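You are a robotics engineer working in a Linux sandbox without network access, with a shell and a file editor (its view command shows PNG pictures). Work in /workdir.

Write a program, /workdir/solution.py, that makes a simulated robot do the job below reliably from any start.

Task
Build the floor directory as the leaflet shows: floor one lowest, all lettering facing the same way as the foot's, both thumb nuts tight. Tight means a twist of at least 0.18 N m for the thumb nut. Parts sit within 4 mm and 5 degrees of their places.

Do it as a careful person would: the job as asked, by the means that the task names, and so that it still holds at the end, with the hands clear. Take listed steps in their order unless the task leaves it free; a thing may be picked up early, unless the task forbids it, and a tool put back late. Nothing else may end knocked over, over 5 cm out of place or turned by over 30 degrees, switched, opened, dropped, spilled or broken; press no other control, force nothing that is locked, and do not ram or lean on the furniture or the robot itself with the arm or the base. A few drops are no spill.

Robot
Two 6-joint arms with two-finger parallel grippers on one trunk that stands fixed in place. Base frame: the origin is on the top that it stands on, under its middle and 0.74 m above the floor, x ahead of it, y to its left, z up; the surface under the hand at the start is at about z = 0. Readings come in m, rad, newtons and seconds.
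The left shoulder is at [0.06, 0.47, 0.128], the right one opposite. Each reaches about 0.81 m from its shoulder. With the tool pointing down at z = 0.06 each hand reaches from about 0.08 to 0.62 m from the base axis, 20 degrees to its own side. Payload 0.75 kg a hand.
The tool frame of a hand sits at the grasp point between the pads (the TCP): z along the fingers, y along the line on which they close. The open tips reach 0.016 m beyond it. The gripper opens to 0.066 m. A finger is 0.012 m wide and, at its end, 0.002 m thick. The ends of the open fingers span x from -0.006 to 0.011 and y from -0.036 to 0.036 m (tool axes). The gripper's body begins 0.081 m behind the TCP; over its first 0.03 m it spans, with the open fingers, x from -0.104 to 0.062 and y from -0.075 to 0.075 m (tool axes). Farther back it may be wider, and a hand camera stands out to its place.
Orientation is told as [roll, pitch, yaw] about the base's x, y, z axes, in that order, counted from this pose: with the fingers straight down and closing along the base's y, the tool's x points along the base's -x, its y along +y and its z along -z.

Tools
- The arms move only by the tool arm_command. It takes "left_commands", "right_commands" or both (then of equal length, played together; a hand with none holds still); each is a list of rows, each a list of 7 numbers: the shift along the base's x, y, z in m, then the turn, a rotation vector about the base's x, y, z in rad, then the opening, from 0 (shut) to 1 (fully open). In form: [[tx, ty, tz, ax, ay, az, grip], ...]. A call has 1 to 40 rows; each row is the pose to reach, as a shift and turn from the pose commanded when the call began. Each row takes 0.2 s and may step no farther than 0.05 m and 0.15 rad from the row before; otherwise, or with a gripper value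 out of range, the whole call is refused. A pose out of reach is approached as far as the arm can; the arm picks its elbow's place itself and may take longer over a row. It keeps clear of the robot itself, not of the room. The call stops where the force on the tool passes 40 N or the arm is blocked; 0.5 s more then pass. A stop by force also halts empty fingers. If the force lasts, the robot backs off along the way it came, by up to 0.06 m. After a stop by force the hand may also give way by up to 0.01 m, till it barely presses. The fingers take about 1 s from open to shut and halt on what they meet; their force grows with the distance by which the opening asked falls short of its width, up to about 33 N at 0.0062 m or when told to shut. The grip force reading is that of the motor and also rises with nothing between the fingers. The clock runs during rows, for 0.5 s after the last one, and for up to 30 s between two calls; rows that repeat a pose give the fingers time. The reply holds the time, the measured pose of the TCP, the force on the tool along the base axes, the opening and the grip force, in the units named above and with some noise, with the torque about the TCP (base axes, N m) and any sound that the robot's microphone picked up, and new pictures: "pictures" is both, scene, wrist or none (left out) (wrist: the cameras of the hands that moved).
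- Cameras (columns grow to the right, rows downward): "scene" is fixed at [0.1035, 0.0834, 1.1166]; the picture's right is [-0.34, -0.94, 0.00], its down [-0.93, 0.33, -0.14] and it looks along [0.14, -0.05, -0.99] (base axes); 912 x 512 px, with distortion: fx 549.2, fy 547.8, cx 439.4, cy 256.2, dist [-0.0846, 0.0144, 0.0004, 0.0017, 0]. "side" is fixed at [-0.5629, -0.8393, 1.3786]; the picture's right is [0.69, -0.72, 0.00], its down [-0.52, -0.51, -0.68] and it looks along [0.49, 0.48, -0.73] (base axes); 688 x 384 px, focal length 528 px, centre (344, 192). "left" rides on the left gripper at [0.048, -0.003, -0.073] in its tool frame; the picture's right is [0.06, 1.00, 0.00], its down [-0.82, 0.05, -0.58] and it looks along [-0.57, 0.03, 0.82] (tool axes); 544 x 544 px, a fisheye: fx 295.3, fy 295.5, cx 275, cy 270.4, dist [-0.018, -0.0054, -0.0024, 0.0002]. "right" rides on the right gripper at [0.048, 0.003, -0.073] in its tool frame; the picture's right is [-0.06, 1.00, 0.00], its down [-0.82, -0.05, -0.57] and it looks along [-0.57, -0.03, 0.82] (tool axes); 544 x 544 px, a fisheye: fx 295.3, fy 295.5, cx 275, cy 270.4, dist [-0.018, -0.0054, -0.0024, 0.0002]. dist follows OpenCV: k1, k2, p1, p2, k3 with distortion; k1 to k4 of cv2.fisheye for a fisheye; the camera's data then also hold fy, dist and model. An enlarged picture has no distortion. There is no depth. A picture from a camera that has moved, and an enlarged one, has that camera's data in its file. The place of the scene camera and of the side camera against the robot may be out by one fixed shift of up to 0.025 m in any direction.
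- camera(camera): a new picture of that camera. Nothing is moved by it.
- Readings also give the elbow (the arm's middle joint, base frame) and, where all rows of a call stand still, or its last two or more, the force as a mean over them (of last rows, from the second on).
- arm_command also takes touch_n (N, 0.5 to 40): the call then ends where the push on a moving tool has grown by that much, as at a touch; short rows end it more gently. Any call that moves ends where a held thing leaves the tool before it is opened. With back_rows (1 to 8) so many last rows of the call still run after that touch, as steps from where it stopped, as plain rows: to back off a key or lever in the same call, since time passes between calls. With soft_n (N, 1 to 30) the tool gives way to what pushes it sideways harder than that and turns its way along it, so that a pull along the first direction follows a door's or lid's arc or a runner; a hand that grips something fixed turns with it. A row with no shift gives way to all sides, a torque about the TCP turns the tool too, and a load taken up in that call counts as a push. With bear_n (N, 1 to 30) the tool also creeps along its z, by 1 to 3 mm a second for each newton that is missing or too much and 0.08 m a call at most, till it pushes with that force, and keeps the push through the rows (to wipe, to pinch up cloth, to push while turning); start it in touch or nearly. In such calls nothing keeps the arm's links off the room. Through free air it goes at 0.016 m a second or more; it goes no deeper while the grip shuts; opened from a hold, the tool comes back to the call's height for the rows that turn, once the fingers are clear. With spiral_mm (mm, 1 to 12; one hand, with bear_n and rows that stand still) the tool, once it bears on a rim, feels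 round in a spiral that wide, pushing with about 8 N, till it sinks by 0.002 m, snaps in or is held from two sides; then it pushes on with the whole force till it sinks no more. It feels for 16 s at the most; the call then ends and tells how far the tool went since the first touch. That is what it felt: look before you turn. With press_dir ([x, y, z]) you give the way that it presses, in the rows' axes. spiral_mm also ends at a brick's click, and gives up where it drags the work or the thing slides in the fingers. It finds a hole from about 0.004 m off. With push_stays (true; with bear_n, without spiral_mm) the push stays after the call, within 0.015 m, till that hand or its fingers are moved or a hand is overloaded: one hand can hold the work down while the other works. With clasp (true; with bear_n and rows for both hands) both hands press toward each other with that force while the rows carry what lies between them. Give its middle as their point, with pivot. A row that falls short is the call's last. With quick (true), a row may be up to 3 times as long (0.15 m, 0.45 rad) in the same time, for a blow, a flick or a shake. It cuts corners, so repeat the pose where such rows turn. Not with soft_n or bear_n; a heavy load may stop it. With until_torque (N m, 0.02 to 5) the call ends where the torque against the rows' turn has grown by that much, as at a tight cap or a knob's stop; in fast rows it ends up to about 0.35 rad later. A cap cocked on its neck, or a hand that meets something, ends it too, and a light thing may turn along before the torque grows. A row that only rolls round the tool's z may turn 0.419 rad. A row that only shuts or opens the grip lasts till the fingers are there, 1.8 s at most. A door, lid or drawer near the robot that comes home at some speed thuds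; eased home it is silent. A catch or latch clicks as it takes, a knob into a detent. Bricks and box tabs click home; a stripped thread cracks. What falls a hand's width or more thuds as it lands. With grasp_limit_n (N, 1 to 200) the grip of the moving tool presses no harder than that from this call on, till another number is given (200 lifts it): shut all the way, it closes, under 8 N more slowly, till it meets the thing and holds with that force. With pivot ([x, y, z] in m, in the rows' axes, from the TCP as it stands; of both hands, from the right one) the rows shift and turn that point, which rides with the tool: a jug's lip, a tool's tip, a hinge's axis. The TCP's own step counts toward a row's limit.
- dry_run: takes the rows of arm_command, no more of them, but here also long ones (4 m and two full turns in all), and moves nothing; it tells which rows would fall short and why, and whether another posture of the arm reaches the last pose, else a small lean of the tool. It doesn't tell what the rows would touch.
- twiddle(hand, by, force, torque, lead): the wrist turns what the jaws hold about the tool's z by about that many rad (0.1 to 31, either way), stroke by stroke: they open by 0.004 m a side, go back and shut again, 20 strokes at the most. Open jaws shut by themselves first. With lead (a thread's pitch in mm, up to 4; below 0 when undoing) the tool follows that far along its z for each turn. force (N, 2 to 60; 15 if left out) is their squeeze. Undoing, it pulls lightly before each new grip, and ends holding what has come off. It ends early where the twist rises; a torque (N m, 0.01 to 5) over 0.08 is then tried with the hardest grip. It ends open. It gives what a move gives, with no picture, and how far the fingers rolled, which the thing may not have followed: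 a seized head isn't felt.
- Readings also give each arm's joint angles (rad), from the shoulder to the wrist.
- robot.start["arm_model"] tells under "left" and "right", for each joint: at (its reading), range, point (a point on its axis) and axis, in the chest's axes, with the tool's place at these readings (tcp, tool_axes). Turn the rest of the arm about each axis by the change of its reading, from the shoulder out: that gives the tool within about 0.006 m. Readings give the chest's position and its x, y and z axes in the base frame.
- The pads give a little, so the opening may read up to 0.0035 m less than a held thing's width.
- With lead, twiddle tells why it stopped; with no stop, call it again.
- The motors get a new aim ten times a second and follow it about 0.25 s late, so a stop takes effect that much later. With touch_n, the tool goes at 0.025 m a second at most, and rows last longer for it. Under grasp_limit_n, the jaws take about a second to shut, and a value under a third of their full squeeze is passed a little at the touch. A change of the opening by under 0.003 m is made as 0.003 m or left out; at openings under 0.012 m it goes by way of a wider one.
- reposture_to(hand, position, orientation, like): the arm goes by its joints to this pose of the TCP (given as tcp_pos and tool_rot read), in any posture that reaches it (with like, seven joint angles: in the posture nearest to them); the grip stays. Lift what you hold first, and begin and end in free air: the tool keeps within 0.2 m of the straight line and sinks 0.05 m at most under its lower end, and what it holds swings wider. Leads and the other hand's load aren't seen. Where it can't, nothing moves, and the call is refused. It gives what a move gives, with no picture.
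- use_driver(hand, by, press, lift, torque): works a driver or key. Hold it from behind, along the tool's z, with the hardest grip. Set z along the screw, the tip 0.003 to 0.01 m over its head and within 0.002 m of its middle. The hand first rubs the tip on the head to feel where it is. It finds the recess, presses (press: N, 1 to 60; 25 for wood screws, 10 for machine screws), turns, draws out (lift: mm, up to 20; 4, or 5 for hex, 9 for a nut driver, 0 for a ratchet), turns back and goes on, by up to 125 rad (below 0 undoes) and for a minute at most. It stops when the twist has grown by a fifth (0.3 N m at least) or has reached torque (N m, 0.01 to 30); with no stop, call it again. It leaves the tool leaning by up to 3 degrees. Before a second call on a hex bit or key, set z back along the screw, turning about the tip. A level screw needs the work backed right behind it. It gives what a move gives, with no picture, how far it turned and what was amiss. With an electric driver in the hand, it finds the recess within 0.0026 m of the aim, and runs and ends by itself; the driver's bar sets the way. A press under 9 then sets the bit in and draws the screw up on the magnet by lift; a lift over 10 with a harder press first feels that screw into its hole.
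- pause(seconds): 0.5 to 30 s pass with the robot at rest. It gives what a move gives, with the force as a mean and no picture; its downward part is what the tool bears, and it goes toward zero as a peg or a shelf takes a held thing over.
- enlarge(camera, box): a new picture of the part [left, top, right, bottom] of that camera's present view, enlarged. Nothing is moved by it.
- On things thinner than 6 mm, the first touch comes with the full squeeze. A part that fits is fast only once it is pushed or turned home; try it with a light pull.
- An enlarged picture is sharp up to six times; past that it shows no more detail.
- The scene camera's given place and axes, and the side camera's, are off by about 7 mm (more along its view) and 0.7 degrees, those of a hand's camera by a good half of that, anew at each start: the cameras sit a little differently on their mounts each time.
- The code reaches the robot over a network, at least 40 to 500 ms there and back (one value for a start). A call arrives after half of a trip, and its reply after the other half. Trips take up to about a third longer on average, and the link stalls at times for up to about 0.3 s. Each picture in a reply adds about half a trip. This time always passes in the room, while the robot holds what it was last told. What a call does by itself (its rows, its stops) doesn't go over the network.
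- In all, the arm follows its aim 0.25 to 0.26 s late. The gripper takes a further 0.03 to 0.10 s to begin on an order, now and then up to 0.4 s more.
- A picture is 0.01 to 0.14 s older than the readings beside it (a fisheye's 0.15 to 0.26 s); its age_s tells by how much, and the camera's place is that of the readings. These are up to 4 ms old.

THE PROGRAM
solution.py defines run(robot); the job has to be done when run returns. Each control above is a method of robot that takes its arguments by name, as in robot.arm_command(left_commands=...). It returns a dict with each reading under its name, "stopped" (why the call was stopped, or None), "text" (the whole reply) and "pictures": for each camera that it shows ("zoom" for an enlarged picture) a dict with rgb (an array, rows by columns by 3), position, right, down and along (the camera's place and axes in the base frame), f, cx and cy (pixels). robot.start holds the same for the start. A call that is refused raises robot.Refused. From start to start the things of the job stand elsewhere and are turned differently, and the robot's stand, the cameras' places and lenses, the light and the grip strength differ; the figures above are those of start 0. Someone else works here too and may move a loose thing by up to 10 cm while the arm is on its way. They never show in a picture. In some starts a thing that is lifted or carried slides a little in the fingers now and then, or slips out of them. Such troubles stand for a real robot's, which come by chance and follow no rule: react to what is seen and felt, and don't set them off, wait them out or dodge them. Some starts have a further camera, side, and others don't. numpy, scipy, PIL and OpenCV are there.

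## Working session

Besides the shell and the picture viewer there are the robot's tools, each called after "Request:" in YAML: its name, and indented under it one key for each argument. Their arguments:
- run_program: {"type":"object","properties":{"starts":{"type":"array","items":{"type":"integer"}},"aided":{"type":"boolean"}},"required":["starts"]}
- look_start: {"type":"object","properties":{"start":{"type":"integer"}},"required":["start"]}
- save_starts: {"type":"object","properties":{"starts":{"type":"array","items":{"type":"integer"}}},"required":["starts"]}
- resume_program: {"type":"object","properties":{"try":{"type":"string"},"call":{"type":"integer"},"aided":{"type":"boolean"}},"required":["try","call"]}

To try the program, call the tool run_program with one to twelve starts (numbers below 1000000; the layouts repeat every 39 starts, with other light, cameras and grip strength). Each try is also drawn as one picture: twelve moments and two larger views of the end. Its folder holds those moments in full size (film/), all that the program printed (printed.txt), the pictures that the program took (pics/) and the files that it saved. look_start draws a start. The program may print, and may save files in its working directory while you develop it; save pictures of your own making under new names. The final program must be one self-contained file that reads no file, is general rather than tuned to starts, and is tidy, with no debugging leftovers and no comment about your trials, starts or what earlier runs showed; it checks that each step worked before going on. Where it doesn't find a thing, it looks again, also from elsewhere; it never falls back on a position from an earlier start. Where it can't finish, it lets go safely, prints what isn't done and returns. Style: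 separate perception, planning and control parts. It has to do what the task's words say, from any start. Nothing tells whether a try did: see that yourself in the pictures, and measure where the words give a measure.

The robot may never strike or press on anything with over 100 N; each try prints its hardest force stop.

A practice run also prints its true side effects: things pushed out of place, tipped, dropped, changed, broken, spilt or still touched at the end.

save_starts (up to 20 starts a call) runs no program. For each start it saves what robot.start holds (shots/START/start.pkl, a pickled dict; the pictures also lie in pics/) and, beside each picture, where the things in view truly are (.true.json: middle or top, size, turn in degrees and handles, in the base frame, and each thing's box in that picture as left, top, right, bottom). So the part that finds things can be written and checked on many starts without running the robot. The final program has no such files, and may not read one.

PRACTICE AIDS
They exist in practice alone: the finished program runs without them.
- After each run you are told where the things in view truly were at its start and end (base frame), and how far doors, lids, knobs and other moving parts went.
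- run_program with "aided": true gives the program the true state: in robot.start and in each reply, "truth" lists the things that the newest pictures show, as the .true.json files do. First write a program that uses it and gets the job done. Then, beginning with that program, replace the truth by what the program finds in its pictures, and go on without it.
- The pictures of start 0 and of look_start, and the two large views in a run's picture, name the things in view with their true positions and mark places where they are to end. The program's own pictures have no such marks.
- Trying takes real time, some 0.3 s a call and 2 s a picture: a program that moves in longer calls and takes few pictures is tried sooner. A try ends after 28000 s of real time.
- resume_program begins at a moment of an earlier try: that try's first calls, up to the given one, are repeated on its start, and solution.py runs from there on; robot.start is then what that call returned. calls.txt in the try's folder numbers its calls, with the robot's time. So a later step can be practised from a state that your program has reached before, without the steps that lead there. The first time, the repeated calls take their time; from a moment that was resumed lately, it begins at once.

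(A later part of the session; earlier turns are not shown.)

View /workdir/v/a.png

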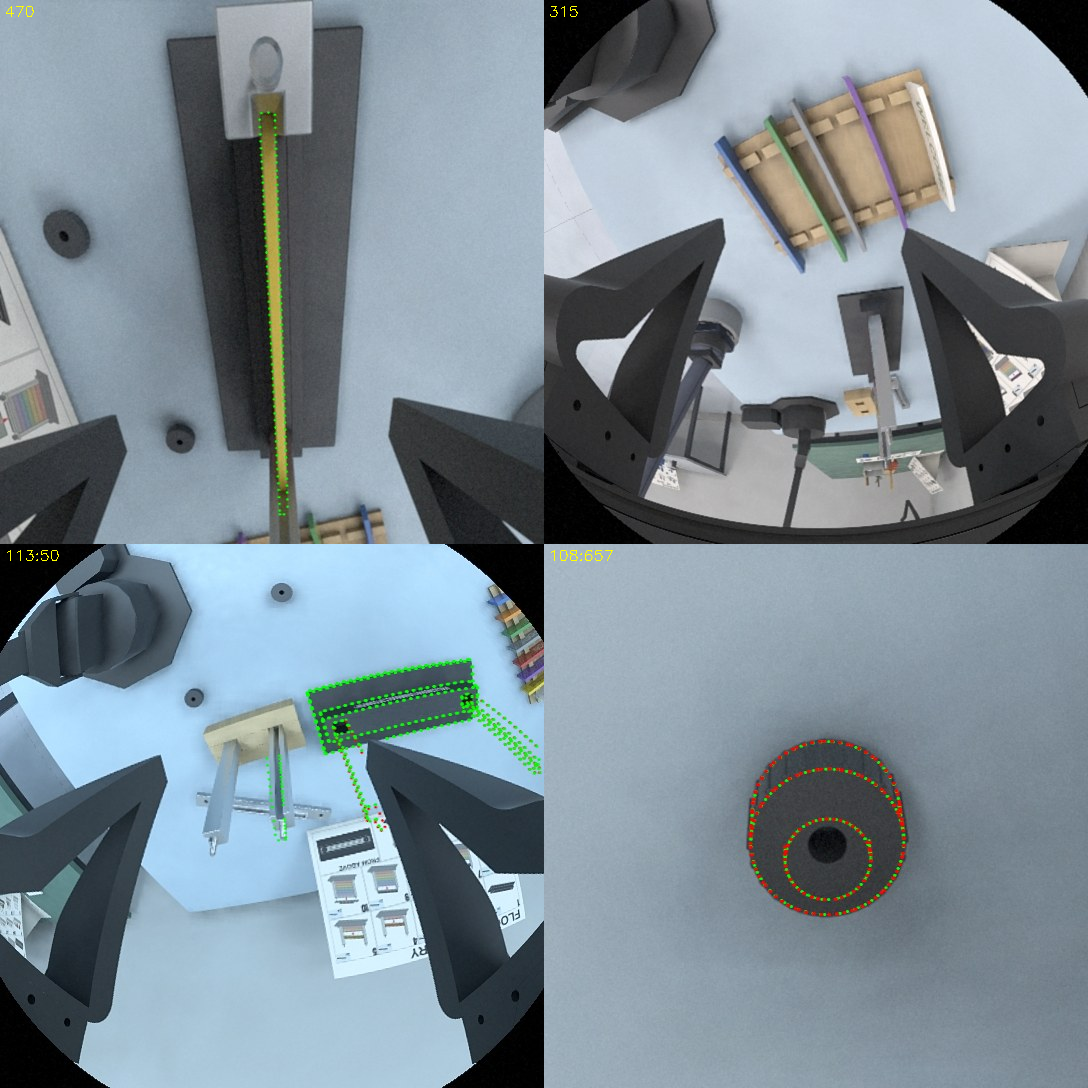

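```bash
cd /workdir && wc -l src/* && cat src/f_*.py src/g_*.py
```

```text
   144 src/a_head.py
    56 src/b_arm.py
   252 src/c_fit.py
   161 src/d_parts.py
   129 src/e_search.py
   307 src/f_belief.py
   264 src/g_survey.py
   192 src/h_room.py
   255 src/i_grasp.py
   175 src/j_mate.py
   128 src/k_control.py
   254 src/l_crew.py
   327 src/m_fitter.py
   143 src/n_job.py
  2787 total
# ======================================================================================================
# Perception: what is believed about arms, cameras and things
# ======================================================================================================

class Belief:
    """One covariance over the errors of all poses; every fitted picture corrects all that it bears on."""

    def __init__(self):
        self.cov, self.members = np.zeros((0, 0)), []

    def enrol(self, member):
        self.members.append(member)
        self.cov = np.pad(self.cov, (0, 6))
        return slice(len(self.cov) - 6, len(self.cov))

    def fade(self, slot, keep, doubt):
        """Keep a share of what is known about six errors and fill up with fresh doubt."""
        self.cov[slot] *= keep
        self.cov[:, slot] *= keep
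        self.cov[slot, slot] += (1 - keep ** 2) * np.diag(doubt ** 2)

    def relation(self, body, other):
        """How the errors move a body against another one, as a small move in the body's frame."""
        return adjoint(inverse(body.pose)) @ (body.slope() - other.slope())

    def worst(self, body, other, point):
        """The largest doubt about a point of a body against another body, as a vector in the base frame."""
        slope = adjoint(shift(*-np.asarray(point)))[:3] @ self.relation(body, other)
        values, vectors = np.linalg.eigh(slope @ self.cov @ slope.T)
        return body.pose[:3, :3] @ vectors[:, -1] * np.sqrt(values[-1])

    def learn(self, fit, slope, noise):
        back = np.linalg.inv(fit.root)
        slope, noise, sharpness = back @ slope, back @ noise @ back.T, np.linalg.inv(fit.cov)
        news = sharpness - np.eye(6)
        gain = self.cov @ slope.T @ np.linalg.inv(np.eye(6) + news @ (slope @ self.cov @ slope.T + noise))
        change = gain @ sharpness @ fit.x
        self.cov = self.cov - gain @ news @ slope @ self.cov
        self.cov = (self.cov + self.cov.T) / 2
        for number, member in enumerate(self.members):
            member.absorb(change[6 * number:6 * number + 6])


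class Limb:
    """An arm's joints: the motors' readings and their constant offsets."""

    def __init__(self, belief, hand):
        self.belief, self.hand, self.parent = belief, hand, None
        self.slot, self.read, self.offset, self.gap = belief.enrol(self), None, np.zeros(6), OPENING
        belief.fade(self.slot, 0, np.array([0.8, 0.9, 0.9, 2.3, 1.8, 1.8]) * DEG)

    @property
    def joints(self):
        return self.read + self.offset

    @property
    def pose(self):
        return tool_at(self.hand, self.joints)

    def slope(self):
        _, points, axes = arm_chain(self.hand, self.joints)
        slope = np.zeros((6, len(self.belief.cov)))
        slope[:, self.slot] = np.hstack([np.cross(points, axes), axes]).T
        return slope

    def absorb(self, change):
        self.offset = self.offset + change


class Body:
    """A thing, a camera or a tool. It sits on a parent, or on the table if that is None."""

    def __init__(self, belief, name, shape, parent, local, doubt):
        self.belief, self.name, self.shape, self.slot = belief, name, shape, belief.enrol(self)
        self.attach(parent, local, doubt)

    def attach(self, parent, local, doubt, pivot=np.eye(4)):
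        """The doubt is about small moves of the frame pivot, which is given in the body's frame."""
        self.parent, self.local, self.pivot = parent, local, pivot
        self.belief.fade(self.slot, 0, doubt)

    def attachment(self):
        """What attach needs to put the body back as it is now."""
        return self.parent, self.local, np.sqrt(self.belief.cov.diagonal()[self.slot]), self.pivot

    def loosen(self, doubt):
        self.belief.cov[self.slot, self.slot] += np.diag(doubt ** 2)

    def reframe(self, turned):
        """The body lies as before, but its own frame is found to be turned against the one assumed."""
        self.local, self.pivot = self.local @ turned, inverse(turned) @ self.pivot

    @property
    def pose(self):
        return self.parent.pose @ self.local if self.parent else self.local

    def rides_on(self, other):
        return self is other or isinstance(self.parent, Body) and self.parent.rides_on(other)

    def base(self):
        """The thing, on the table or in a hand, that this one rides on."""
        return self.parent.base() if self.parent and self.parent.shape else self

    def slope(self):
        slope = self.parent.slope() if self.parent else np.zeros((6, len(self.belief.cov)))
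        slope[:, self.slot] += adjoint(self.pose @ self.pivot)
        return slope

    def absorb(self, change):
        self.local = self.local @ self.pivot @ small_move(change) @ inverse(self.pivot)


class World:
    """The believed state of the workplace."""

    SWAY = spread(0.7, 0.15)

    def __init__(self, start):
        self.belief, self.things = Belief(), []
        self.limbs = {hand: Limb(self.belief, hand) for hand in HANDS}
        self.tools, self.cameras = {}, {}
        for hand, limb in self.limbs.items():
            self.tools[hand] = Body(self.belief, hand + " tool", None, limb, np.eye(4), self.SWAY)
        for name, picture in start["pictures"].items():
            if name in HANDS:
                place = self.tools[name], camera_mount(name), spread((2.5, 2.5, 5), 0.3)
            else:
                place = None, View(picture).given, spread((13, 13, 16), 0.5)
            self.cameras[name] = Body(self.belief, name, None, *place)
        self.note(start)

    def note(self, reply):
        for hand, limb in self.limbs.items():
            if hand + "_tcp_pos" in reply:
                motors = np.delete(reply[hand + "_joint angles"], 2) * JOINT_SIGN[hand]
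                self.note_tool(hand, read_pose(reply, hand), motors)
                limb.gap = reply[hand + "_finger_gap"]

    def note_tool(self, hand, pose, near):
        """A new reading of a tool's pose. What is known of its sway fades as the arm moves."""
        limb, tool = self.limbs[hand], self.tools[hand]
        read = joints_for(hand, pose, near)
        read = near if read is None or np.abs(read - near).max() > 0.2 else read
        keep = 0.0 if limb.read is None else 0.98 * np.exp(-norm(read - limb.read))
        limb.read, tool.local = read, between(np.eye(4), tool.local, keep)
        self.belief.fade(tool.slot, keep, self.SWAY)

    @contextlib.contextmanager
    def supposing(self, hand, joints):
        """The world as it would be with an arm at other joint angles."""
        limb = self.limbs[hand]
        read, limb.read = limb.read, joints - limb.offset
        yield
        limb.read = read

    def add(self, name, shape, parent, local, doubt):
        self.things.append(Body(self.belief, name, shape, parent, local, doubt))
        return self.things[-1]

    def thing(self, name):
        return next((thing for thing in self.things if thing.name == name), None)

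    def load(self, hand):
        return next((thing for thing in self.things if thing.parent is self.tools[hand]), None)

    def standing(self):
        return [thing for thing in self.things if not thing.parent]

    def riders(self, body):
        return [body] + [thing for thing in self.things if thing is not body and thing.rides_on(body)]

    def loaded_shape(self, body):
        """A body's shape together with all that sits firmly on it; the posts lean loosely in their holder."""
        shape, back = Shape(), inverse(body.pose)
        for thing in [body] if body.shape is HOLDER else self.riders(body):
            shape.add(thing.shape, back @ thing.pose)
        return shape

    def arm_balls(self, hand, joints=None, gap=None):
        limb = self.limbs[hand]
        tool, points, _ = arm_chain(hand, limb.joints if joints is None else joints)
        return np.vstack([moved_balls(tool, hand_balls(limb.gap if gap is None else gap)), link_balls(points)])

    def screen(self, camera, skip):
        """A test of which points, in a camera's frame, lie behind the arms or behind things not in skip."""
        pose = self.cameras[camera].pose
        shapes = [(thing.shape, thing.pose, -0.0002) for thing in self.things if thing not in skip]
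        shapes += [(finger_shape(round(self.limbs[h].gap, 3)), self.tools[h].pose, 0.0008) for h in HANDS]
        balls = np.vstack([self.arm_balls(h)[FINGERS + len(HAND_BALLS) * (h == camera):] for h in HANDS])
        shapes = [(shape, inverse(where) @ pose, grow) for shape, where, grow in shapes]

        def hidden(points):
            behind = balls_hide(balls, pose[:3, 3], apply(pose, points))
            for shape, back, grow in shapes:
                behind |= shape.hides(back[:3, 3], apply(back, points), grow)
            return behind

        return hidden


def read_pose(reply, hand):
    roll, pitch, yaw = reply[hand + "_tool_rot"]
    return frame(rot_z(yaw) @ rot_y(pitch) @ rot_x(roll) @ DOWN, reply[hand + "_tcp_pos"])


class Eyes:
    """Takes pictures and corrects the world's belief by them."""

    NUDGED, SLIPPED = spread((7, 7, 0), (0, 0, 2)), spread((6, 0.3, 6), (3, 8, 1))
    SLACK = {None: SLIPPED, HOLDER: spread(0, (3.5, 3.5, 0)), RACK: spread((10, 0, 0), (3, 0, 0))}

    def __init__(self, robot, world):
        self.robot, self.world, self.belief = robot, world, world.belief
        self.whole = {name: View(picture) for name, picture in robot.start["pictures"].items()}

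    def picture(self, camera, points=None):
        """A new picture; enlarged round the given points, where that pays."""
        box = None if points is None else self._box(camera, points)
        if box is None:
            view = View(self.robot.camera(camera=camera)["pictures"][camera])
        else:
            view = View(self.robot.enlarge(camera=camera, box=box)["pictures"]["zoom"])
        view.camera = camera
        if camera in HANDS:
            self.world.note_tool(camera, view.given @ inverse(camera_mount(camera)), self.world.limbs[camera].read)
        return view

    def _box(self, camera, points):
        whole = self.whole[camera]
        pixels = whole.project(apply(inverse(self.world.cameras[camera].pose), points))
        pixels = np.clip(pixels, 0, whole.size)
        share = max(((np.ptp(pixels, axis=0) + 30) / whole.size).max(), 0.2)
        if share > 0.6:
            return None
        half = share * whole.size / 2
        middle = np.clip((pixels.min(0) + pixels.max(0)) / 2, half, whole.size - half)
        return [int(side) for side in np.r_[middle - half, middle + half]]

    def shown(self, camera, points, skip=()):
        """Which points of the base frame a camera should see."""
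        seen = apply(inverse(self.world.cameras[camera].pose), points)
        return self.whole[camera].shows(seen, 10) & ~self.world.screen(camera, skip)(seen)

    def noise(self, seen):
        """Covariance of what a fit gets wrong however well it matches, for a pose in the camera's frame."""
        ray = np.r_[inverse(seen)[:3, 3], 0, 0, 0]
        return np.diag(spread(0.15, 0.08) ** 2) + 0.002 ** 2 * np.outer(ray, ray)

    def fit(self, view, body, loaded=False, doubt=None, guess=np.eye(4)):
        """Fit a body, alone or with what sits on it, without learning from it."""
        camera = self.world.cameras[view.camera]
        seen = inverse(camera.pose) @ body.pose @ guess
        slope = self.belief.relation(body, camera)
        doubt = 1.5 * slope @ self.belief.cov @ slope.T + 4 * self.noise(seen) if doubt is None else np.diag(doubt ** 2)
        skip, shape = (self.world.riders(body), self.world.loaded_shape(body)) if loaded else ([body], body.shape)
        return Fit(view, shape, seen, doubt, self.world.screen(view.camera, skip))

    def sight(self, view, body, loaded=False, doubt=None, least=0.6):
        """Fit a body and learn from it. True if it was found, False if not, None if too little is in view."""
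        fit = self.fit(view, body, loaded, doubt)
        if fit.count < 14:
            return None
        if fit.match < 0.75 and doubt is None and any(self.catch_up(view, b) for b in dict.fromkeys((body.base(), body))):
            fit = self.fit(view, body, loaded)
        if fit.match < least:
            return False
        self.learn(view, body, fit)
        return True

    def catch_up(self, view, body):
        """Follow a body that has shifted, on the table, on its support or in the fingers, farther than was reckoned with."""
        slack = self.SLACK.get(body.parent.shape) if body.parent else self.NUDGED
        if slack is None:
            return False
        narrow, cov = self.fit(view, body, loaded=True), self.belief.cov.copy()
        body.loosen(slack)
        wide = self.fit(view, body, loaded=True)
        if wide.count > 25 and wide.match > max(0.72, narrow.match + 0.1):
            self.learn(view, body, wide)
            return True
        self.belief.cov = cov
        return False

    def likeliest(self, view, body, guesses):
        """Which of these moves of a body, in its own frame, agrees best with a picture."""
        fits = [self.fit(view, body, guess=guess) for guess in guesses]
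        return guesses[int(np.argmax([fit.score - 0.5 * fit.count for fit in fits]))]

    def learn(self, view, body, fit):
        noise = self.noise(fit.pose) + np.diag((0.03 * fit.root @ fit.x) ** 2)
        if body.shape in BOARDS and abs(unit(inverse(fit.pose)[:3, 3])[1]) < 0.15:
            # Seen edge-on, the lower edges of a board are easily mistaken.
            about_top = adjoint(shift(z=2 * body.shape.blocks[0][1][2])) * spread((3, 0, 5), (4, 4, 0))
            noise += about_top @ about_top.T
        self.belief.learn(fit, self.belief.relation(body, self.world.cameras[view.camera]), noise)

    def sight_fingers(self, view):
        """Finds where a hand's camera sits against its own fingers."""
        tool, camera = self.world.tools[view.camera], self.world.cameras[view.camera]
        slope, seen = self.belief.relation(tool, camera), inverse(camera.local)
        doubt = 1.5 * slope @ self.belief.cov @ slope.T + self.noise(seen)
        fit = Fit(view, finger_shape(round(self.world.limbs[view.camera].gap, 4)), seen, doubt, spacing=4)
        if fit.match > 0.7:
            self.learn(view, tool, fit)
        return fit.match > 0.7


# ======================================================================================================
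# Perception: finding and telling apart the things of the job
# ======================================================================================================

ON_TABLE = spread((40, 40, 0.4), (0.1, 0.1, 10))
SOUGHT = {"foot": (FOOT, dark), "rack": (FULL_RACK, wooden), "holder": (FULL_HOLDER, wooden), "rail": (RAIL, None),
          "first nut": (NUT, dark), "second nut": (NUT, dark)}
BOARD_COLOURS = {"red": (0.06, -0.86, -1.03), "orange": (0.31, -0.28, -0.95), "yellow": (0.27, 0.0, -1.0),
                 "green": (-0.63, -0.25, -0.8), "blue": (-0.66, -0.48, -0.13), "purple": (-0.33, -0.74, -0.27),
                 "grey": (-0.2, -0.27, -0.32), "plate": (0.38, 0.27, 0.17)}
QUARTERS = [flat_pose(0, 0, quarter * np.pi / 2) for quarter in range(4)]


def lying(rotation, middle, height):
    """The pose of a part that rests turned so, with the point that far along its z at this height."""
    return frame(rotation, height * EZ) @ shift(z=-middle)


RESTS = {SLAT: [lying(rot_x(-np.pi / 2), SLAT_HEIGHT / 2, THICKNESS / 2)],
         PLATE: [lying(rot_x(-np.pi / 2), PLATE_HEIGHT / 2, THICKNESS / 2)],
         POST: [lying(rot_y(end) @ rot_z(roll), POST_LENGTH / 2, POST_HALF) for end in (np.pi / 2, -np.pi / 2) for roll in (0, np.pi)],
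         RAIL: [np.eye(4), lying(rot_x(np.pi), RAIL_HEIGHT, 0)] + [lying(rot_x(side * np.pi / 2), 0.005, 0.013) for side in (-1, 1)],
         NUT: [np.eye(4), lying(rot_x(np.pi), NUT_HEIGHT, 0)]}


def colour_gap(colours, name):
    """How far colours are from a board's; brightness counts half."""
    off = colours - BOARD_COLOURS[name]
    return np.linalg.norm(off - 0.5 * off.mean(-1, keepdims=True), axis=-1)


def tint_of(name):
    if name in BOARD_COLOURS:
        return lambda colours: colour_gap(colours, name) < 0.35
    return SOUGHT[name][1] if name in SOUGHT else None


class Survey:
    """Finds the things on the table, and finds them again when they are not where they were."""

    def __init__(self, world, eyes):
        self.world, self.eyes, self.card = world, eyes, CardSearch()
        self.anchored, self.votes, self.dismissed = set(), {}, []

    def missing(self):
        return [name for name in SOUGHT if not self.world.thing(name)]

    def study(self, view):
        """Check the known things in a picture and search it for the missing ones.
        A camera's pictures count once it has seen the foot, which can't be taken for anything else."""
        for name in SOUGHT:
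            if self.world.thing(name):
                found = self.confirm(view, self.world.thing(name))
            else:
                found = self.discover(view, name)
            if name == "foot":
                if not found and view.camera not in self.anchored:
                    return
                self.anchored.add(view.camera)
                self.place_leaflet(view)

    def confirm(self, view, thing):
        found = self.eyes.sight(view, thing, loaded=True)
        self.votes[thing.name] += {True: 1, None: 0, False: -1}[found]
        twin = any(t is not thing and t.shape is thing.shape and norm(t.pose[:2, 3] - thing.pose[:2, 3]) < 0.02
                   for t in self.world.things)
        if twin or self.votes[thing.name] <= 0:
            self.world.things = [other for other in self.world.things if not other.rides_on(thing)]
        return found

    def discover(self, view, name):
        shape, tint = SOUGHT[name]
        poses = self.seek(view, shape, tint)
        if not poses:
            return False
        pose = poses[0] if np.sin(yaw_of(poses[0])) < 0 else poses[0] @ flat_pose(0, 0, np.pi)
        if name == "rack":
            options = [pose @ shift(y=0.03 * step) for step in (-1, 0, 1)]
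            (mismatch, order), pose = min(((self.board_order(view, option), option) for option in options), key=lambda o: o[0])
            if mismatch > 0.35:
                return False
        thing = self.world.add(name, RACK if name == "rack" else shape, None, pose, ON_TABLE)
        if name == "rack":
            for board, y in zip(order, RACK_SLOTS):
                self.world.add(board, PLATE if board == "plate" else SLAT, thing, shift(0, y, RACK_FLOOR),
                               spread((1.5, 0.7, 0.2), (2, 0.1, 0.4)))
        self.votes[name] = 1
        return self.eyes.sight(view, thing, loaded=True, doubt=self.nearby(view))

    def place_leaflet(self, view):
        if view.camera in HANDS:
            self.card.add(view, self.world.cameras[view.camera].pose)
        if self.card.best() is not None:
            leaflet = self.world.thing("leaflet") or self.world.add("leaflet", LEAFLET, None, np.eye(4), np.zeros(6))
            leaflet.local = self.card.best()

    def nearby(self, view):
        """How far a shape may truly lie from the spot at which it matched a view from above."""
        return spread(4, 1.5) if view.camera in self.anchored else spread((7, 7, 15), 3)

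    def seek(self, view, shape, tint, rests=(np.eye(4),), skip=(), around=None, reach=0.14):
        """The poses in which a shape is seen resting on the table, the best first."""
        camera, hidden = self.world.cameras[view.camera].pose, self.world.screen(view.camera, skip)
        top = TopView(view, camera, hidden)
        allowed = top.shown & (np.abs(top.grid - (0.35, 0)) < (0.35, 0.62)).all(-1)
        for centre, radius in [((0, 0), 0.06)] + [(SHOULDER[hand][:2], 0.1) for hand in HANDS]:
            allowed &= np.linalg.norm(top.grid - centre, axis=-1) > radius
        for thing in self.world.standing():
            if thing not in skip:
                allowed &= footprint_gap(thing, top.grid) > 0.008
        if around is not None:
            allowed &= np.linalg.norm(top.grid - around[:2], axis=-1) < reach
        doubt, found = np.diag(self.nearby(view) ** 2), []
        for pose in (pose for rest in rests for pose in top.candidates(shape, rest, tint, allowed, 4)):
            fit = Fit(view, shape, inverse(camera) @ pose, doubt, hidden, starts=12, spacing=3)
            whole = len(Fit.outline(view, shape, fit.pose, None, 3)[0])
            if fit.count > max(13, 0.6 * whole) and fit.match > 0.7 and view.shows(fit.pose[:3, 3], 25):
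                found.append((fit.score * fit.match, pose))
        return [pose for _, pose in sorted(found, key=lambda item: -item[0])]

    def find_posts(self, view):
        """Find how each post leans in the holder, and which way its groove faces; False if one isn't seen."""
        holder, socket = self.world.thing("holder"), shift(z=(HOLDER_TOP - HOLDER_FLOOR) / 2)
        holder.shape, posts = HOLDER, []
        for name, x in (("first post", -HOLDER_X), ("second post", HOLDER_X)):
            posts.append(self.world.thing(name) or self.world.add(name, POST, None, np.eye(4), np.zeros(6)))
            posts[-1].attach(holder, shift(x, 0, HOLDER_FLOOR), spread((0.7, 0.7, 0.3), (0.9, 0.9, 2)), socket)
        leans = [pivoted(np.eye(4), socket[:3, 3], (x * DEG, y * DEG, 0)) for x in (0, -4, 4) for y in (0, -4, 4)]
        for post in posts:
            post.reframe(self.eyes.likeliest(view, post, [lean @ quarter for lean in leans for quarter in QUARTERS]))
        return all(self.eyes.sight(view, post, least=0.7) for post in posts)

    def orient(self, view, thing):
        """Settle by a close picture which way round a thing lies. True if that is not as it was believed."""
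        turned = np.eye(4)
        if thing.shape is POST:
            turned = self.eyes.likeliest(view, thing, QUARTERS)
        elif thing.shape in LETTERING:
            turned = lettered_way(self.world, view, thing)
        thing.reframe(turned)
        self.eyes.sight(view, thing)
        return not np.allclose(turned, np.eye(4))

    def lose(self, thing):
        """A dropped part is kept under the table's top, out of everything's way, until it is found."""
        thing.attach(None, shift(*thing.pose[:2, 3], -0.5), np.zeros(6))

    def astray(self):
        return [thing for thing in self.world.standing() if thing.pose[2, 3] < -0.1]

    def follow_moves(self, view):
        """Check the things on the table and follow those that were moved; gives those that are still missed."""
        things = [thing for thing in self.world.standing() if thing.shape is not LEAFLET and thing not in self.astray()]
        gone = [thing for thing in things if self.eyes.sight(view, thing, loaded=True) is False]
        return [thing for thing in gone if not self.relocate(view, thing, 0.14)]

    def spot(self, view, thing, places, reach):
        """Search a picture for a thing: where it was, on its moved support, at places on the foot, and on the table."""
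        base = thing.base()
        if thing not in self.astray():
            if not (self.eyes.sight(view, base, loaded=True, least=0.7) or self.relocate(view, base, reach)):
                return False
            if thing is base or self.eyes.sight(view, thing, least=0.7):
                return True
        was = thing.attachment()
        for place in places:
            thing.attach(self.world.thing("foot"), place, spread((1, 1, 2), 0.5))
            if view.camera in HANDS and self.eyes.sight(view, thing, least=0.8):
                return True
            thing.attach(*was)
        return self.relocate(view, thing, reach)

    def relocate(self, view, thing, reach):
        """Search a picture for a thing that was dropped, or that was moved with all that sits on it."""
        pose, was, riders = thing.pose, thing.attachment(), self.world.riders(thing)
        rests = RESTS.get(thing.shape, QUARTERS[::2])
        for found in self.seek(view, self.world.loaded_shape(thing), tint_of(thing.name), rests, riders, pose[:3, 3], reach):
            turned_round = thing.shape not in RESTS and found[:3, 0] @ pose[:3, 0] < 0
            if turned_round or any(norm(apply(found, middle_of(thing.shape)) - spot) < 0.02 for spot in self.dismissed):
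                continue
            thing.attach(None, found, ON_TABLE, pivot=frame(found[:3, :3].T))
            if thing.shape is RACK:
                thing.local = thing.local @ self.slots_off(view, thing)
            if self.eyes.sight(view, thing, loaded=True, doubt=self.nearby(view)):
                return True
            thing.attach(*was)
        return False

    def slots_off(self, view, rack):
        """The shift of the rack, by whole slots, at which its boards' colours match best."""
        table, boards = self.table_colour(view), self.world.riders(rack)[1:]
        moves = [shift(y=0.03 * step) for step in (0, -1, 1, -2, 2, -3, 3)]
        if len(boards) < 3:
            return moves[0]
        mismatch = [[self.colour_off(view, table, board.name, rack.pose @ move @ board.local) for board in boards] for move in moves]
        return moves[int(np.argmin(np.minimum(mismatch, 0.5).mean(1) + 0.05 * (np.arange(len(moves)) > 0)))]

    def table_colour(self, view):
        return table_colour(view, self.world.cameras[view.camera].pose, self.world.screen(view.camera, ()))

    def colour_off(self, view, table, name, pose):
        """How far the colour along the top of a board at this pose is from that of the named board."""
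        back, height = inverse(self.world.cameras[view.camera].pose), PLATE_HEIGHT if name == "plate" else SLAT_HEIGHT
        hidden, least = self.world.screen(view.camera, self.world.things), 9.0
        for across in (-0.003, 0, 0.003):
            seen = apply(back @ pose, along_x(np.linspace(-0.07, 0.07, 15), across, height))
            seen = seen[view.shows(seen) & ~hidden(seen)]
            if len(seen) > 4:
                least = min(least, float(colour_gap(np.median(view.colours(seen), 0) - table, name)))
        return least

    def board_order(self, view, rack):
        """Which board stands in which slot of a rack at this pose, and the worst mismatch of a colour."""
        table, names = self.table_colour(view), list(BOARD_COLOURS)
        costs = np.array([[self.colour_off(view, table, name, rack @ shift(0, y, RACK_FLOOR)) for name in names] for y in RACK_SLOTS])
        slots, numbers = linear_sum_assignment(costs ** 2)
        return costs[slots, numbers].max(), [names[number] for number in numbers]


def middle_of(shape):
    return shape.blocks[0][0][:3, 3]


def footprint_gap(thing, spots):
    """How far spots on the table lie outside the rectangle that a thing covers."""
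    corners = np.vstack([apply(thing.pose @ pose, half * BOX_CORNERS) for pose, half in thing.shape.blocks])[:, :2]
    axes = rot_z(yaw_of(thing.pose))[:2, :2]
    low, high, spots = (corners @ axes).min(0), (corners @ axes).max(0), np.asarray(spots)[..., :2] @ axes
    return np.linalg.norm(np.maximum(np.maximum(low - spots, spots - high), 0), axis=-1)


# The lettered face of a thing: its y, its height, and patches (x from, x to, z from, z to, in mm); the last is bare.
LETTERING = {SLAT: (-THICKNESS / 2, SLAT_HEIGHT, [(-87, -76, 9, 20), (-60, -25, 9, 18), (-71, -66, 10, 20)]),
             PLATE: (-THICKNESS / 2, PLATE_HEIGHT, [(-55, -20, 29, 34), (-55, -20, 11, 16)]),
             FOOT: (-0.02, None, [(-60, 60, 18, 26), (90, 120, 18, 26)])}


def lettered_way(world, view, thing):
    """The turn of a thing's frame that agrees with the lettering in a picture, or with a bare face."""
    _, height, patches = LETTERING[thing.shape]
    turns = QUARTERS[::2]
    turns += [turned @ frame(rot_y(np.pi), height * EZ) for turned in turns if height]
    inks = np.array([[ink(world, view, thing, turned, patch) for patch in patches] for turned in turns])
    for turned, values in zip(turns, inks):
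        if values[:-1].min() > np.maximum(0.08, 2.2 * values[-1]):
            return turned
    return turns[int(inks[::2].max() < 0.06)]


def ink(world, view, thing, turned, patch):
    """The contrast of fine strokes in a patch of the lettered face, were the thing turned so; nan if it is not seen."""
    x, z = np.meshgrid(np.arange(patch[0] - 3, patch[1] + 3, 0.5) * MM, np.arange(*patch[2:]) * MM)
    pose = inverse(world.cameras[view.camera].pose) @ thing.pose @ turned
    seen = apply(pose, np.dstack([x, np.full(x.shape, LETTERING[thing.shape][0]), z]))
    points = seen.reshape(-1, 3)[::7]
    clear = view.shows(points) & ~world.screen(view.camera, [thing])(points)
    coarse = np.linalg.norm(points, axis=1).mean() > 0.0011 * view.focal[0]
    if coarse or clear.mean() < 0.9 or pose[:3, 1] @ unit(points.mean(0)) < 0.45:
        return np.nan
    colours = view.colours(seen)
    strokes = cv2.blur(colours, (3, 1)) - cv2.blur(colours, (13, 1))
    return np.linalg.norm(strokes[:, 6:-6], axis=-1).mean()
```

```bash
cd /workdir && cat src/l_*.py src/n_*.py
```

```text
# ======================================================================================================
# Control: skills of the two arms and their cameras
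# ======================================================================================================

IN_FINGERS = spread((1.5, 0.2, 1.5), (2, 1.5, 0.7))
SLIDE = spread((2, 0.05, 2), (0.7, 1.5, 0.2))


def corners_of(thing):
    return np.vstack([apply(thing.pose @ pose, half * BOX_CORNERS) for pose, half in thing.shape.blocks])


class Crew:
    """Travels, looks, picks up, hands over and lets go."""

    def __init__(self, robot):
        self.world = World(robot.start)
        self.eyes = Eyes(robot, self.world)
        self.survey = Survey(self.world, self.eyes)
        self.arms = {hand: Arm(robot, self.world, hand) for hand in HANDS}
        self.widths, self.views, self.seats, self.tight, self.shunned = {}, {}, {}, set(), []

    def travel(self, hand, goal, opening=None, ask=True):
        """Move to joint angles by a free way; the other arm makes room if need be and ask allows it."""
        arm, world = self.arms[hand], self.world
        arm.regain_aim()
        gap = max(arm.limb.gap, opening or 0)
        for last_chance in (not ask, True):
            room = Room(world, hand, gap)
            crowded = room.clearance(goal) < min(0.04, Room(world, hand, gap, alone=True).clearance(goal) - 0.001)
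            route = None if crowded and not last_chance else Route(room, arm.limb.joints, goal).find()
            if route or last_chance:
                break
            self.park(other_hand(hand), ask=False)
        if not route:
            raise NoWay(f"no free way for the {hand} arm")
        arm.opening = arm.opening if opening is None else opening
        arm.follow(route[1:])
        if not arm.aim_known:
            arm.regain_aim()
            arm.follow(route[-1:])

    def go(self, hand, tool, opening=None, ask=True):
        goal = posture(hand, tool)
        self.travel(hand, self.arms[hand].joints_at(tool) if goal is None else goal, opening, ask)

    def park(self, hand, ask=True):
        self.go(hand, parking_pose(hand), ask=ask)

    def watch(self, hand, points, distance, wish, keep_off=()):
        """Bring an empty hand's camera to where it shows the points; False if there is no such place."""
        joints = viewpoint(self.world, self.eyes, hand, points, distance, wish, keep_off)
        with contextlib.suppress(NoWay):
            if joints is not None:
                self.travel(hand, joints, OPENING, ask=False)
                return True
        return False

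    def look(self, camera, things, points=None):
        """Take a picture and fit these things in turn; tells for each what Eyes.sight does."""
        self.views[camera] = self.eyes.picture(camera, points)
        return [self.eyes.sight(self.views[camera], thing) for thing in things]

    def misplaced(self, part):
        """Whether a part on the foot lies farther from its seat than the task allows."""
        middle = middle_of(part.shape)
        return norm(apply(part.local, middle) - apply(self.seats[part], middle)) > 0.004 or lean_of(part.local) > 5 * DEG

    def holder_of(self, thing):
        return next((hand for hand in HANDS if self.world.load(hand) is thing), None)

    def held(self, hand):
        return Grasp(inverse(self.world.load(hand).local), self.widths[hand], 0.0)

    def grips(self, hand):
        """Whether the fingers stand as wide as what they should hold."""
        return -0.0045 < self.arms[hand].limb.gap - self.widths[hand] < 0.003

    def close_on(self, hand, thing, grasp, ask=True):
        """Approach a thing by sight and shut the fingers on it."""
        arm, support = self.arms[hand], thing.parent if thing.parent in self.world.things else None
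        self.go(hand, backed(thing.pose @ grasp.pose, HOVER), open_gap(grasp.width), ask)
        for distance in (0.02, 0.0):
            view = self.eyes.picture(hand)
            if support:
                self.eyes.sight(view, support, loaded=True)
            if self.eyes.sight(view, thing) is False:
                raise Lost(thing)
            if support and support.shape is RACK and self.survey.slots_off(view, support)[1, 3]:
                raise Lost(support)
            arm.line(backed(thing.pose @ grasp.pose, distance), pace=0.4)
        arm.settle(thing.pose @ grasp.pose, [PAD], across=0.0015, height=0.002, tries=2)
        arm.grip(0)
        if not grasp.width - 0.0045 < arm.limb.gap < grasp.width + 0.0015:
            self.let_go(hand, grasp.width)
            raise Lost(thing)
        # The fingers centre the thing and square it up; along their faces it stays where it was seen.
        slip = difference(inverse(arm.tool.pose) @ thing.pose @ grasp.pose, np.eye(4)) * (1, 0, 1, 0, 1, 0)
        thing.attach(arm.tool, small_move(slip) @ inverse(grasp.pose), IN_FINGERS, pivot=grasp.pose @ shift(*PAD))
        self.widths[hand] = grasp.width

    def let_go(self, hand, width, retreat=None):
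        arm = self.arms[hand]
        arm.grip(open_gap(width))
        arm.line(backed(arm.tool.pose, 0.05) if retreat is None else retreat, rest=0)

    def pick(self, hand, thing, grasp):
        self.close_on(hand, thing, grasp)
        arm = self.arms[hand]
        arm.line(raised(arm.tool.pose, LIFT), pace=0.3)
        self.look(hand, [thing])

    def hand_over(self, giver, thing, grasp, pose):
        width = self.widths[giver]
        self.go(giver, pose @ inverse(thing.local))
        thing.loosen(SLIDE)
        self.close_on(other_hand(giver), thing, grasp, ask=False)
        self.let_go(giver, width)

    def set_down(self, hand, thing, pose):
        arm = self.arms[hand]
        self.go(hand, raised(pose, LIFT) @ inverse(thing.local))
        thing.loosen(SLIDE)
        self.look(hand, [thing])
        arm.settle(raised(pose, 0.006) @ inverse(thing.local), [PAD], across=0.003, height=0.001, tries=2)
        arm.line(raised(pose, -0.001) @ inverse(thing.local), pace=0.15, free=False)
        thing.attach(None, pose, spread((2.5, 2.5, 0.4), (0.1, 0.1, 3)), pivot=frame(pose[:3, :3].T))
        self.let_go(hand, self.widths[hand])

    def bring(self, thing, mating):
        """Get a thing into a hand that can mate it; gives the hand and the variant of the mating."""
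        transfer = Transfer(self.world, thing, mating)
        for _ in range(8):
            hand = self.holder_of(thing)
            if hand is None:
                hand, grasp = transfer.pick(self.shunned)
                self.shunned.append((hand, grasp))
                self.pick(hand, thing, grasp)
                self.shunned = []
            held = self.held(hand)
            cost, variant = mating.options(hand, [held])[0]
            if cost < np.inf and cost <= transfer.change_cost(hand, held) + 3:
                return hand, variant
            spot = transfer.relay(hand, held) if thing.shape is NUT and held.pose[2, 2] < -0.6 else None
            meeting = transfer.handover(hand, held) if spot is None else None
            if spot is not None:
                self.set_down(hand, thing, spot)
            elif meeting:
                self.hand_over(hand, thing, *meeting)
            elif cost < np.inf:
                return hand, variant
            else:
                break
        raise Trouble(f"no fit grasp on the {thing.name}")


class Recovery:
    """After a trouble: frees the hands, and finds again whatever is no longer where it was."""

    SPOTS = [(x, y) for x in (0.15, 0.32, 0.5) for y in (-0.48, -0.24, 0, 0.24, 0.48)]

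    def __init__(self, crew):
        self.crew, self.world, self.eyes, self.survey = crew, crew.world, crew.eyes, crew.survey

    def clear_up(self, doubted, places):
        """Doubted is a list of things that were missed; places(thing) tells where on the foot one may have landed."""
        for hand in HANDS:
            self.free(hand)
        self.survey.follow_moves(self.eyes.picture("scene"))
        self.park()
        missed = self.survey.follow_moves(self.eyes.picture("scene"))
        for thing in dict.fromkeys(missed + doubted + self.survey.astray()):
            if self.crew.holder_of(thing):
                self.find_in_hand(thing)
            else:
                self.find(thing, places(thing))

    def park(self):
        for hand in HANDS:
            self.crew.park(hand)

    def free(self, hand):
        """Notice a load that is gone; lift a load, or draw an empty hand back, from whatever it is near."""
        arm = self.crew.arms[hand]
        arm.call("pause", seconds=1.0)
        if self.world.load(hand) and not self.crew.grips(hand):
            self.survey.lose(self.world.load(hand))
        if not self.world.load(hand) and arm.opening < arm.limb.gap - 0.002:
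            arm.grip(open_gap(arm.limb.gap))
        room = Room(self.world, hand, alone=True)
        with contextlib.suppress(NoWay, Stopped):
            for _ in range(12 if self.world.load(hand) else 2):
                if room.clearance(arm.limb.joints) < 0.005:
                    away = raised(arm.tool.pose, 0.02) if self.world.load(hand) else backed(arm.tool.pose, 0.02)
                    arm.line(away, pace=0.25, free=False)

    def put_away(self, hand):
        """Set a hand's load down on the table, and park the hand."""
        self.free(hand)
        if self.world.load(hand):
            place = resting_place(self.world, hand, self.crew.held(hand))
            if place is None:
                raise NoWay(f"no room to set the {self.world.load(hand).name} down")
            self.crew.set_down(hand, self.world.load(hand), place)
        self.crew.park(hand)

    def find_in_hand(self, thing):
        view = self.eyes.picture(self.crew.holder_of(thing))
        swings = [thing.pivot @ frame(rot_y(angle * DEG)) @ inverse(thing.pivot) for angle in range(-90, 91, 10)]
        thing.loosen(Eyes.SLIPPED)
        thing.local = thing.local @ self.eyes.likeliest(view, thing, swings)
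        self.eyes.sight(view, thing)

    def find(self, thing, places):
        was = thing.attachment()
        try:
            for view, reach in self.views(thing.pose[:3, 3]):
                if self.survey.spot(view, thing, places, reach):
                    if self.examine(thing):
                        return
                    self.survey.dismissed.append(apply(thing.pose, middle_of(thing.shape)))
                    thing.attach(*was)
        finally:
            self.survey.dismissed = []
        raise Trouble(f"the {thing.name} is nowhere to be seen")

    def views(self, origin):
        """Pictures of the table, first round a point, then ever farther off; each with how far from it to search."""
        yield self.eyes.picture("scene"), 0.25
        spots = sorted(self.SPOTS, key=lambda spot: norm(spot - origin[:2]))
        for number, spot in enumerate([origin[:2]] * 2 + spots):
            points = (*spot, 0) + BOX_CORNERS * (0.1, 0.1, 0)
            for hand in self.empty_hands(spot)[::-1 if number == 1 else 1]:
                if self.crew.watch(hand, points, 0.36, dipping(70)):
                    yield self.eyes.picture(hand), 0.25 if number < 2 else 2.0
                    break

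    def empty_hands(self, spot):
        hands = [hand for hand in HANDS if not self.world.load(hand)]
        return sorted(hands, key=lambda hand: norm(SHOULDER[hand][:2] - spot[:2]))

    def examine(self, thing):
        """A close look at a thing that was found again; False if it isn't there after all."""
        points, fallen = corners_of(thing), thing.shape in RESTS and not thing.parent
        wish = looking(thing.pose[:3, 2] - 0.8 * EZ) if fallen and thing.shape is POST else dipping(60)
        for hand in self.empty_hands(points.mean(0)):
            if self.crew.watch(hand, points + 0.001 * EZ, 0.24, wish):
                view = self.eyes.picture(hand, points)
                if fallen and self.eyes.sight(view, thing, least=0.5):
                    self.survey.orient(view, thing)
                return self.eyes.sight(view, thing, loaded=True, least=0.6 if tint_of(thing.name) else 0.75) is not False
        return not fallen


# ======================================================================================================
# The job
# ======================================================================================================

# Views of the table for the left hand, mirrored for the right: point, bearing, elevation and distance.
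SURVEY_VIEWS = [((0.31, 0.03), -52, 63, 0.42), ((0.30, 0.27), -29, 69, 0.40), ((0.42, 0.30), -10, 60, 0.42),
                ((0.14, 0.14), -75, 65, 0.40), ((0.42, 0.05), -35, 55, 0.45), ((0.25, 0.42), 20, 80, 0.42)]


PARTS = ("first post", "second post") + FLOOR_COLOURS + ("rail", "first nut", "second nut", "plate")


class Job:
    TRIES = 6

    def __init__(self, robot):
        self.crew, self.troubles = Crew(robot), (Trouble, robot.Refused, np.linalg.LinAlgError)
        self.world, self.recovery = self.crew.world, Recovery(self.crew)
        self.done, self.doubted, self.rounds = [], None, 0

    def steps(self):
        steps = [("cameras", self.find_cameras), ("survey", self.survey), ("inspection", self.inspect)]
        return steps + [(name, functools.partial(self.fit, name)) for name in PARTS] + [("last look", self.last_look)]

    def work(self):
        for name, step in self.steps():
            if name not in self.done:
                self.persist(step)
                self.done.append(name)

    def persist(self, step):
        """Do a step; after a trouble, clear up and do it again."""
        for tries_left in reversed(range(self.TRIES)):
            try:
                if self.doubted is not None:
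                    self.recovery.clear_up(self.doubted, self.landings)
                    self.doubted = None
                return step()
            except self.troubles as error:
                self.doubted = (self.doubted or []) + ([error.thing] if isinstance(error, Lost) else [])
                if not tries_left:
                    raise

    def find_cameras(self):
        crew = self.crew
        for hand, arm in crew.arms.items():
            arm.regain_aim()
            arm.follow([arm.limb.joints + (0, -0.25, 0, 0, 0.25, 0), posture(hand, parking_pose(hand))])
            for opening in (0.02, OPENING):
                arm.grip(opening)
                arm.send([arm.aim] * 2)
                crew.eyes.sight_fingers(crew.eyes.picture(hand))

    def survey(self):
        crew, aside = self.crew, 0.04 * np.sin(2.0 * self.rounds * np.array([1, 2, 0]))
        self.rounds += 1
        for first in range(0, len(SURVEY_VIEWS), 2):
            for hand, side in zip(HANDS, (1, -1)):
                for (x, y), bearing, elevation, distance in SURVEY_VIEWS[first:first + 2]:
                    tool = viewing_pose(hand, aside + (x, side * y, 0), side * bearing * DEG, elevation * DEG, distance)
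                    with contextlib.suppress(NoWay):
                        crew.go(hand, tool, ask=False)
                    crew.survey.study(crew.eyes.picture(hand))
            crew.survey.study(crew.eyes.picture("scene"))
            if not crew.survey.missing():
                return
        raise Trouble("not found: " + ", ".join(crew.survey.missing()))

    def inspect(self):
        """Close looks at the lettering and at the posts' grooves."""
        crew, world = self.crew, self.world
        for name, steepness, distance in (("foot", 0.9, 0.28), ("rack", 1.4, 0.3), ("holder", 2.0, 0.2)):
            thing = world.thing(name)
            tops = apply(thing.pose, (0, 0, HOLDER_FLOOR + STUD_TIP) + BOX_CORNERS * (0.055, 0.018, 0))
            points = (tops if name == "holder" else corners_of(thing)) + 0.001 * EZ
            hands = HANDS[::-1 if thing.pose[1, 3] < (-0.05 if name == "foot" else 0) else 1]
            hand = next((h for h in hands if crew.watch(h, points, distance, looking(thing.pose[:3, 1] - steepness * EZ))), None)
            view = crew.eyes.picture(hand or "scene", corners_of(thing))
            if not crew.eyes.sight(view, thing, loaded=True):
                raise Lost(thing)
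            if name != "holder":
                for part in world.riders(thing):
                    crew.survey.orient(view, part)
            elif not crew.survey.find_posts(crew.eyes.picture(view.camera, points)):
                raise Lost(thing)

    def mating(self, thing):
        """A part's mating and the fitter for it."""
        world, built = self.world, self.world.riders(self.world.thing("foot"))
        sides = [side for side in (-1, 1) if not any(
            other.shape is thing.shape and other is not thing and other.local[0, 3] * side > 0 for other in built)]
        if thing.shape is NUT and thing in built:
            return NutMating(world, thing, [int(np.sign(thing.local[0, 3]))]), NutTightener
        if thing.shape is SLAT:
            return SlatMating(world, thing, FLOOR_COLOURS.index(thing.name)), SlatFitter
        if thing.shape in (POST, NUT):
            return (PostMating(world, thing, sides), PostFitter) if thing.shape is POST else (NutMating(world, thing, sides), NutFitter)
        return (RailMating(world, thing), RailFitter) if thing.shape is RAIL else (PlateMating(world, thing), PlateFitter)

    def landings(self, thing):
        """The places on the foot into which the part at hand may have fallen."""
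        if thing.name != next((name for name in PARTS if name not in self.done), None) or "inspection" not in self.done:
            return []
        mating = self.mating(thing)[0]
        return list({round(place[0, 3], 2): place for place in map(mating.entered, mating.variants)}.values())

    def fit(self, name):
        thing, crew = self.world.thing(name), self.crew
        if (thing.parent is not self.world.thing("foot") or thing.shape is NUT and thing not in crew.tight
                or thing.shape is PLATE and crew.misplaced(thing)):
            mating, fitter = self.mating(thing)
            fitter(crew, mating).work()

    def last_look(self):
        """Check the whole directory from both sides. The plate stands loose, and is set again if it has tipped."""
        crew, foot = self.crew, self.world.thing("foot")
        self.fit("plate")
        self.recovery.park()
        parts, looks = self.world.riders(foot)[1:], []
        points = np.vstack([corners_of(part) for part in parts]) + 0.001 * EZ
        for hand, side in zip(HANDS, (1, -1)):
            if crew.watch(hand, points, 0.33, looking(foot.pose[:3, 1] - (0, side, 0.4))):
                looks.append(crew.look(hand, [foot] + parts)[1:])
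                crew.park(hand)
        amiss = [part.name for part, *found in zip(parts, *looks) if crew.misplaced(part) or False in found and True not in found]
        if amiss:
            raise Trouble("not seen in place: " + ", ".join(amiss))

    def give_up(self):
        """Leave the hands empty and clear of the work."""
        for hand in HANDS * 2:
            with contextlib.suppress(*self.troubles):
                self.recovery.put_away(hand)


def run(robot):
    job = Job(robot)
    try:
        job.work()
        print("The floor directory is built, and both thumb nuts are tight.")
    except Exception as error:
        print(f"Stopped: {error}. Not done: " + ", ".join(name for name, _ in job.steps() if name not in job.done))
        job.give_up()
```

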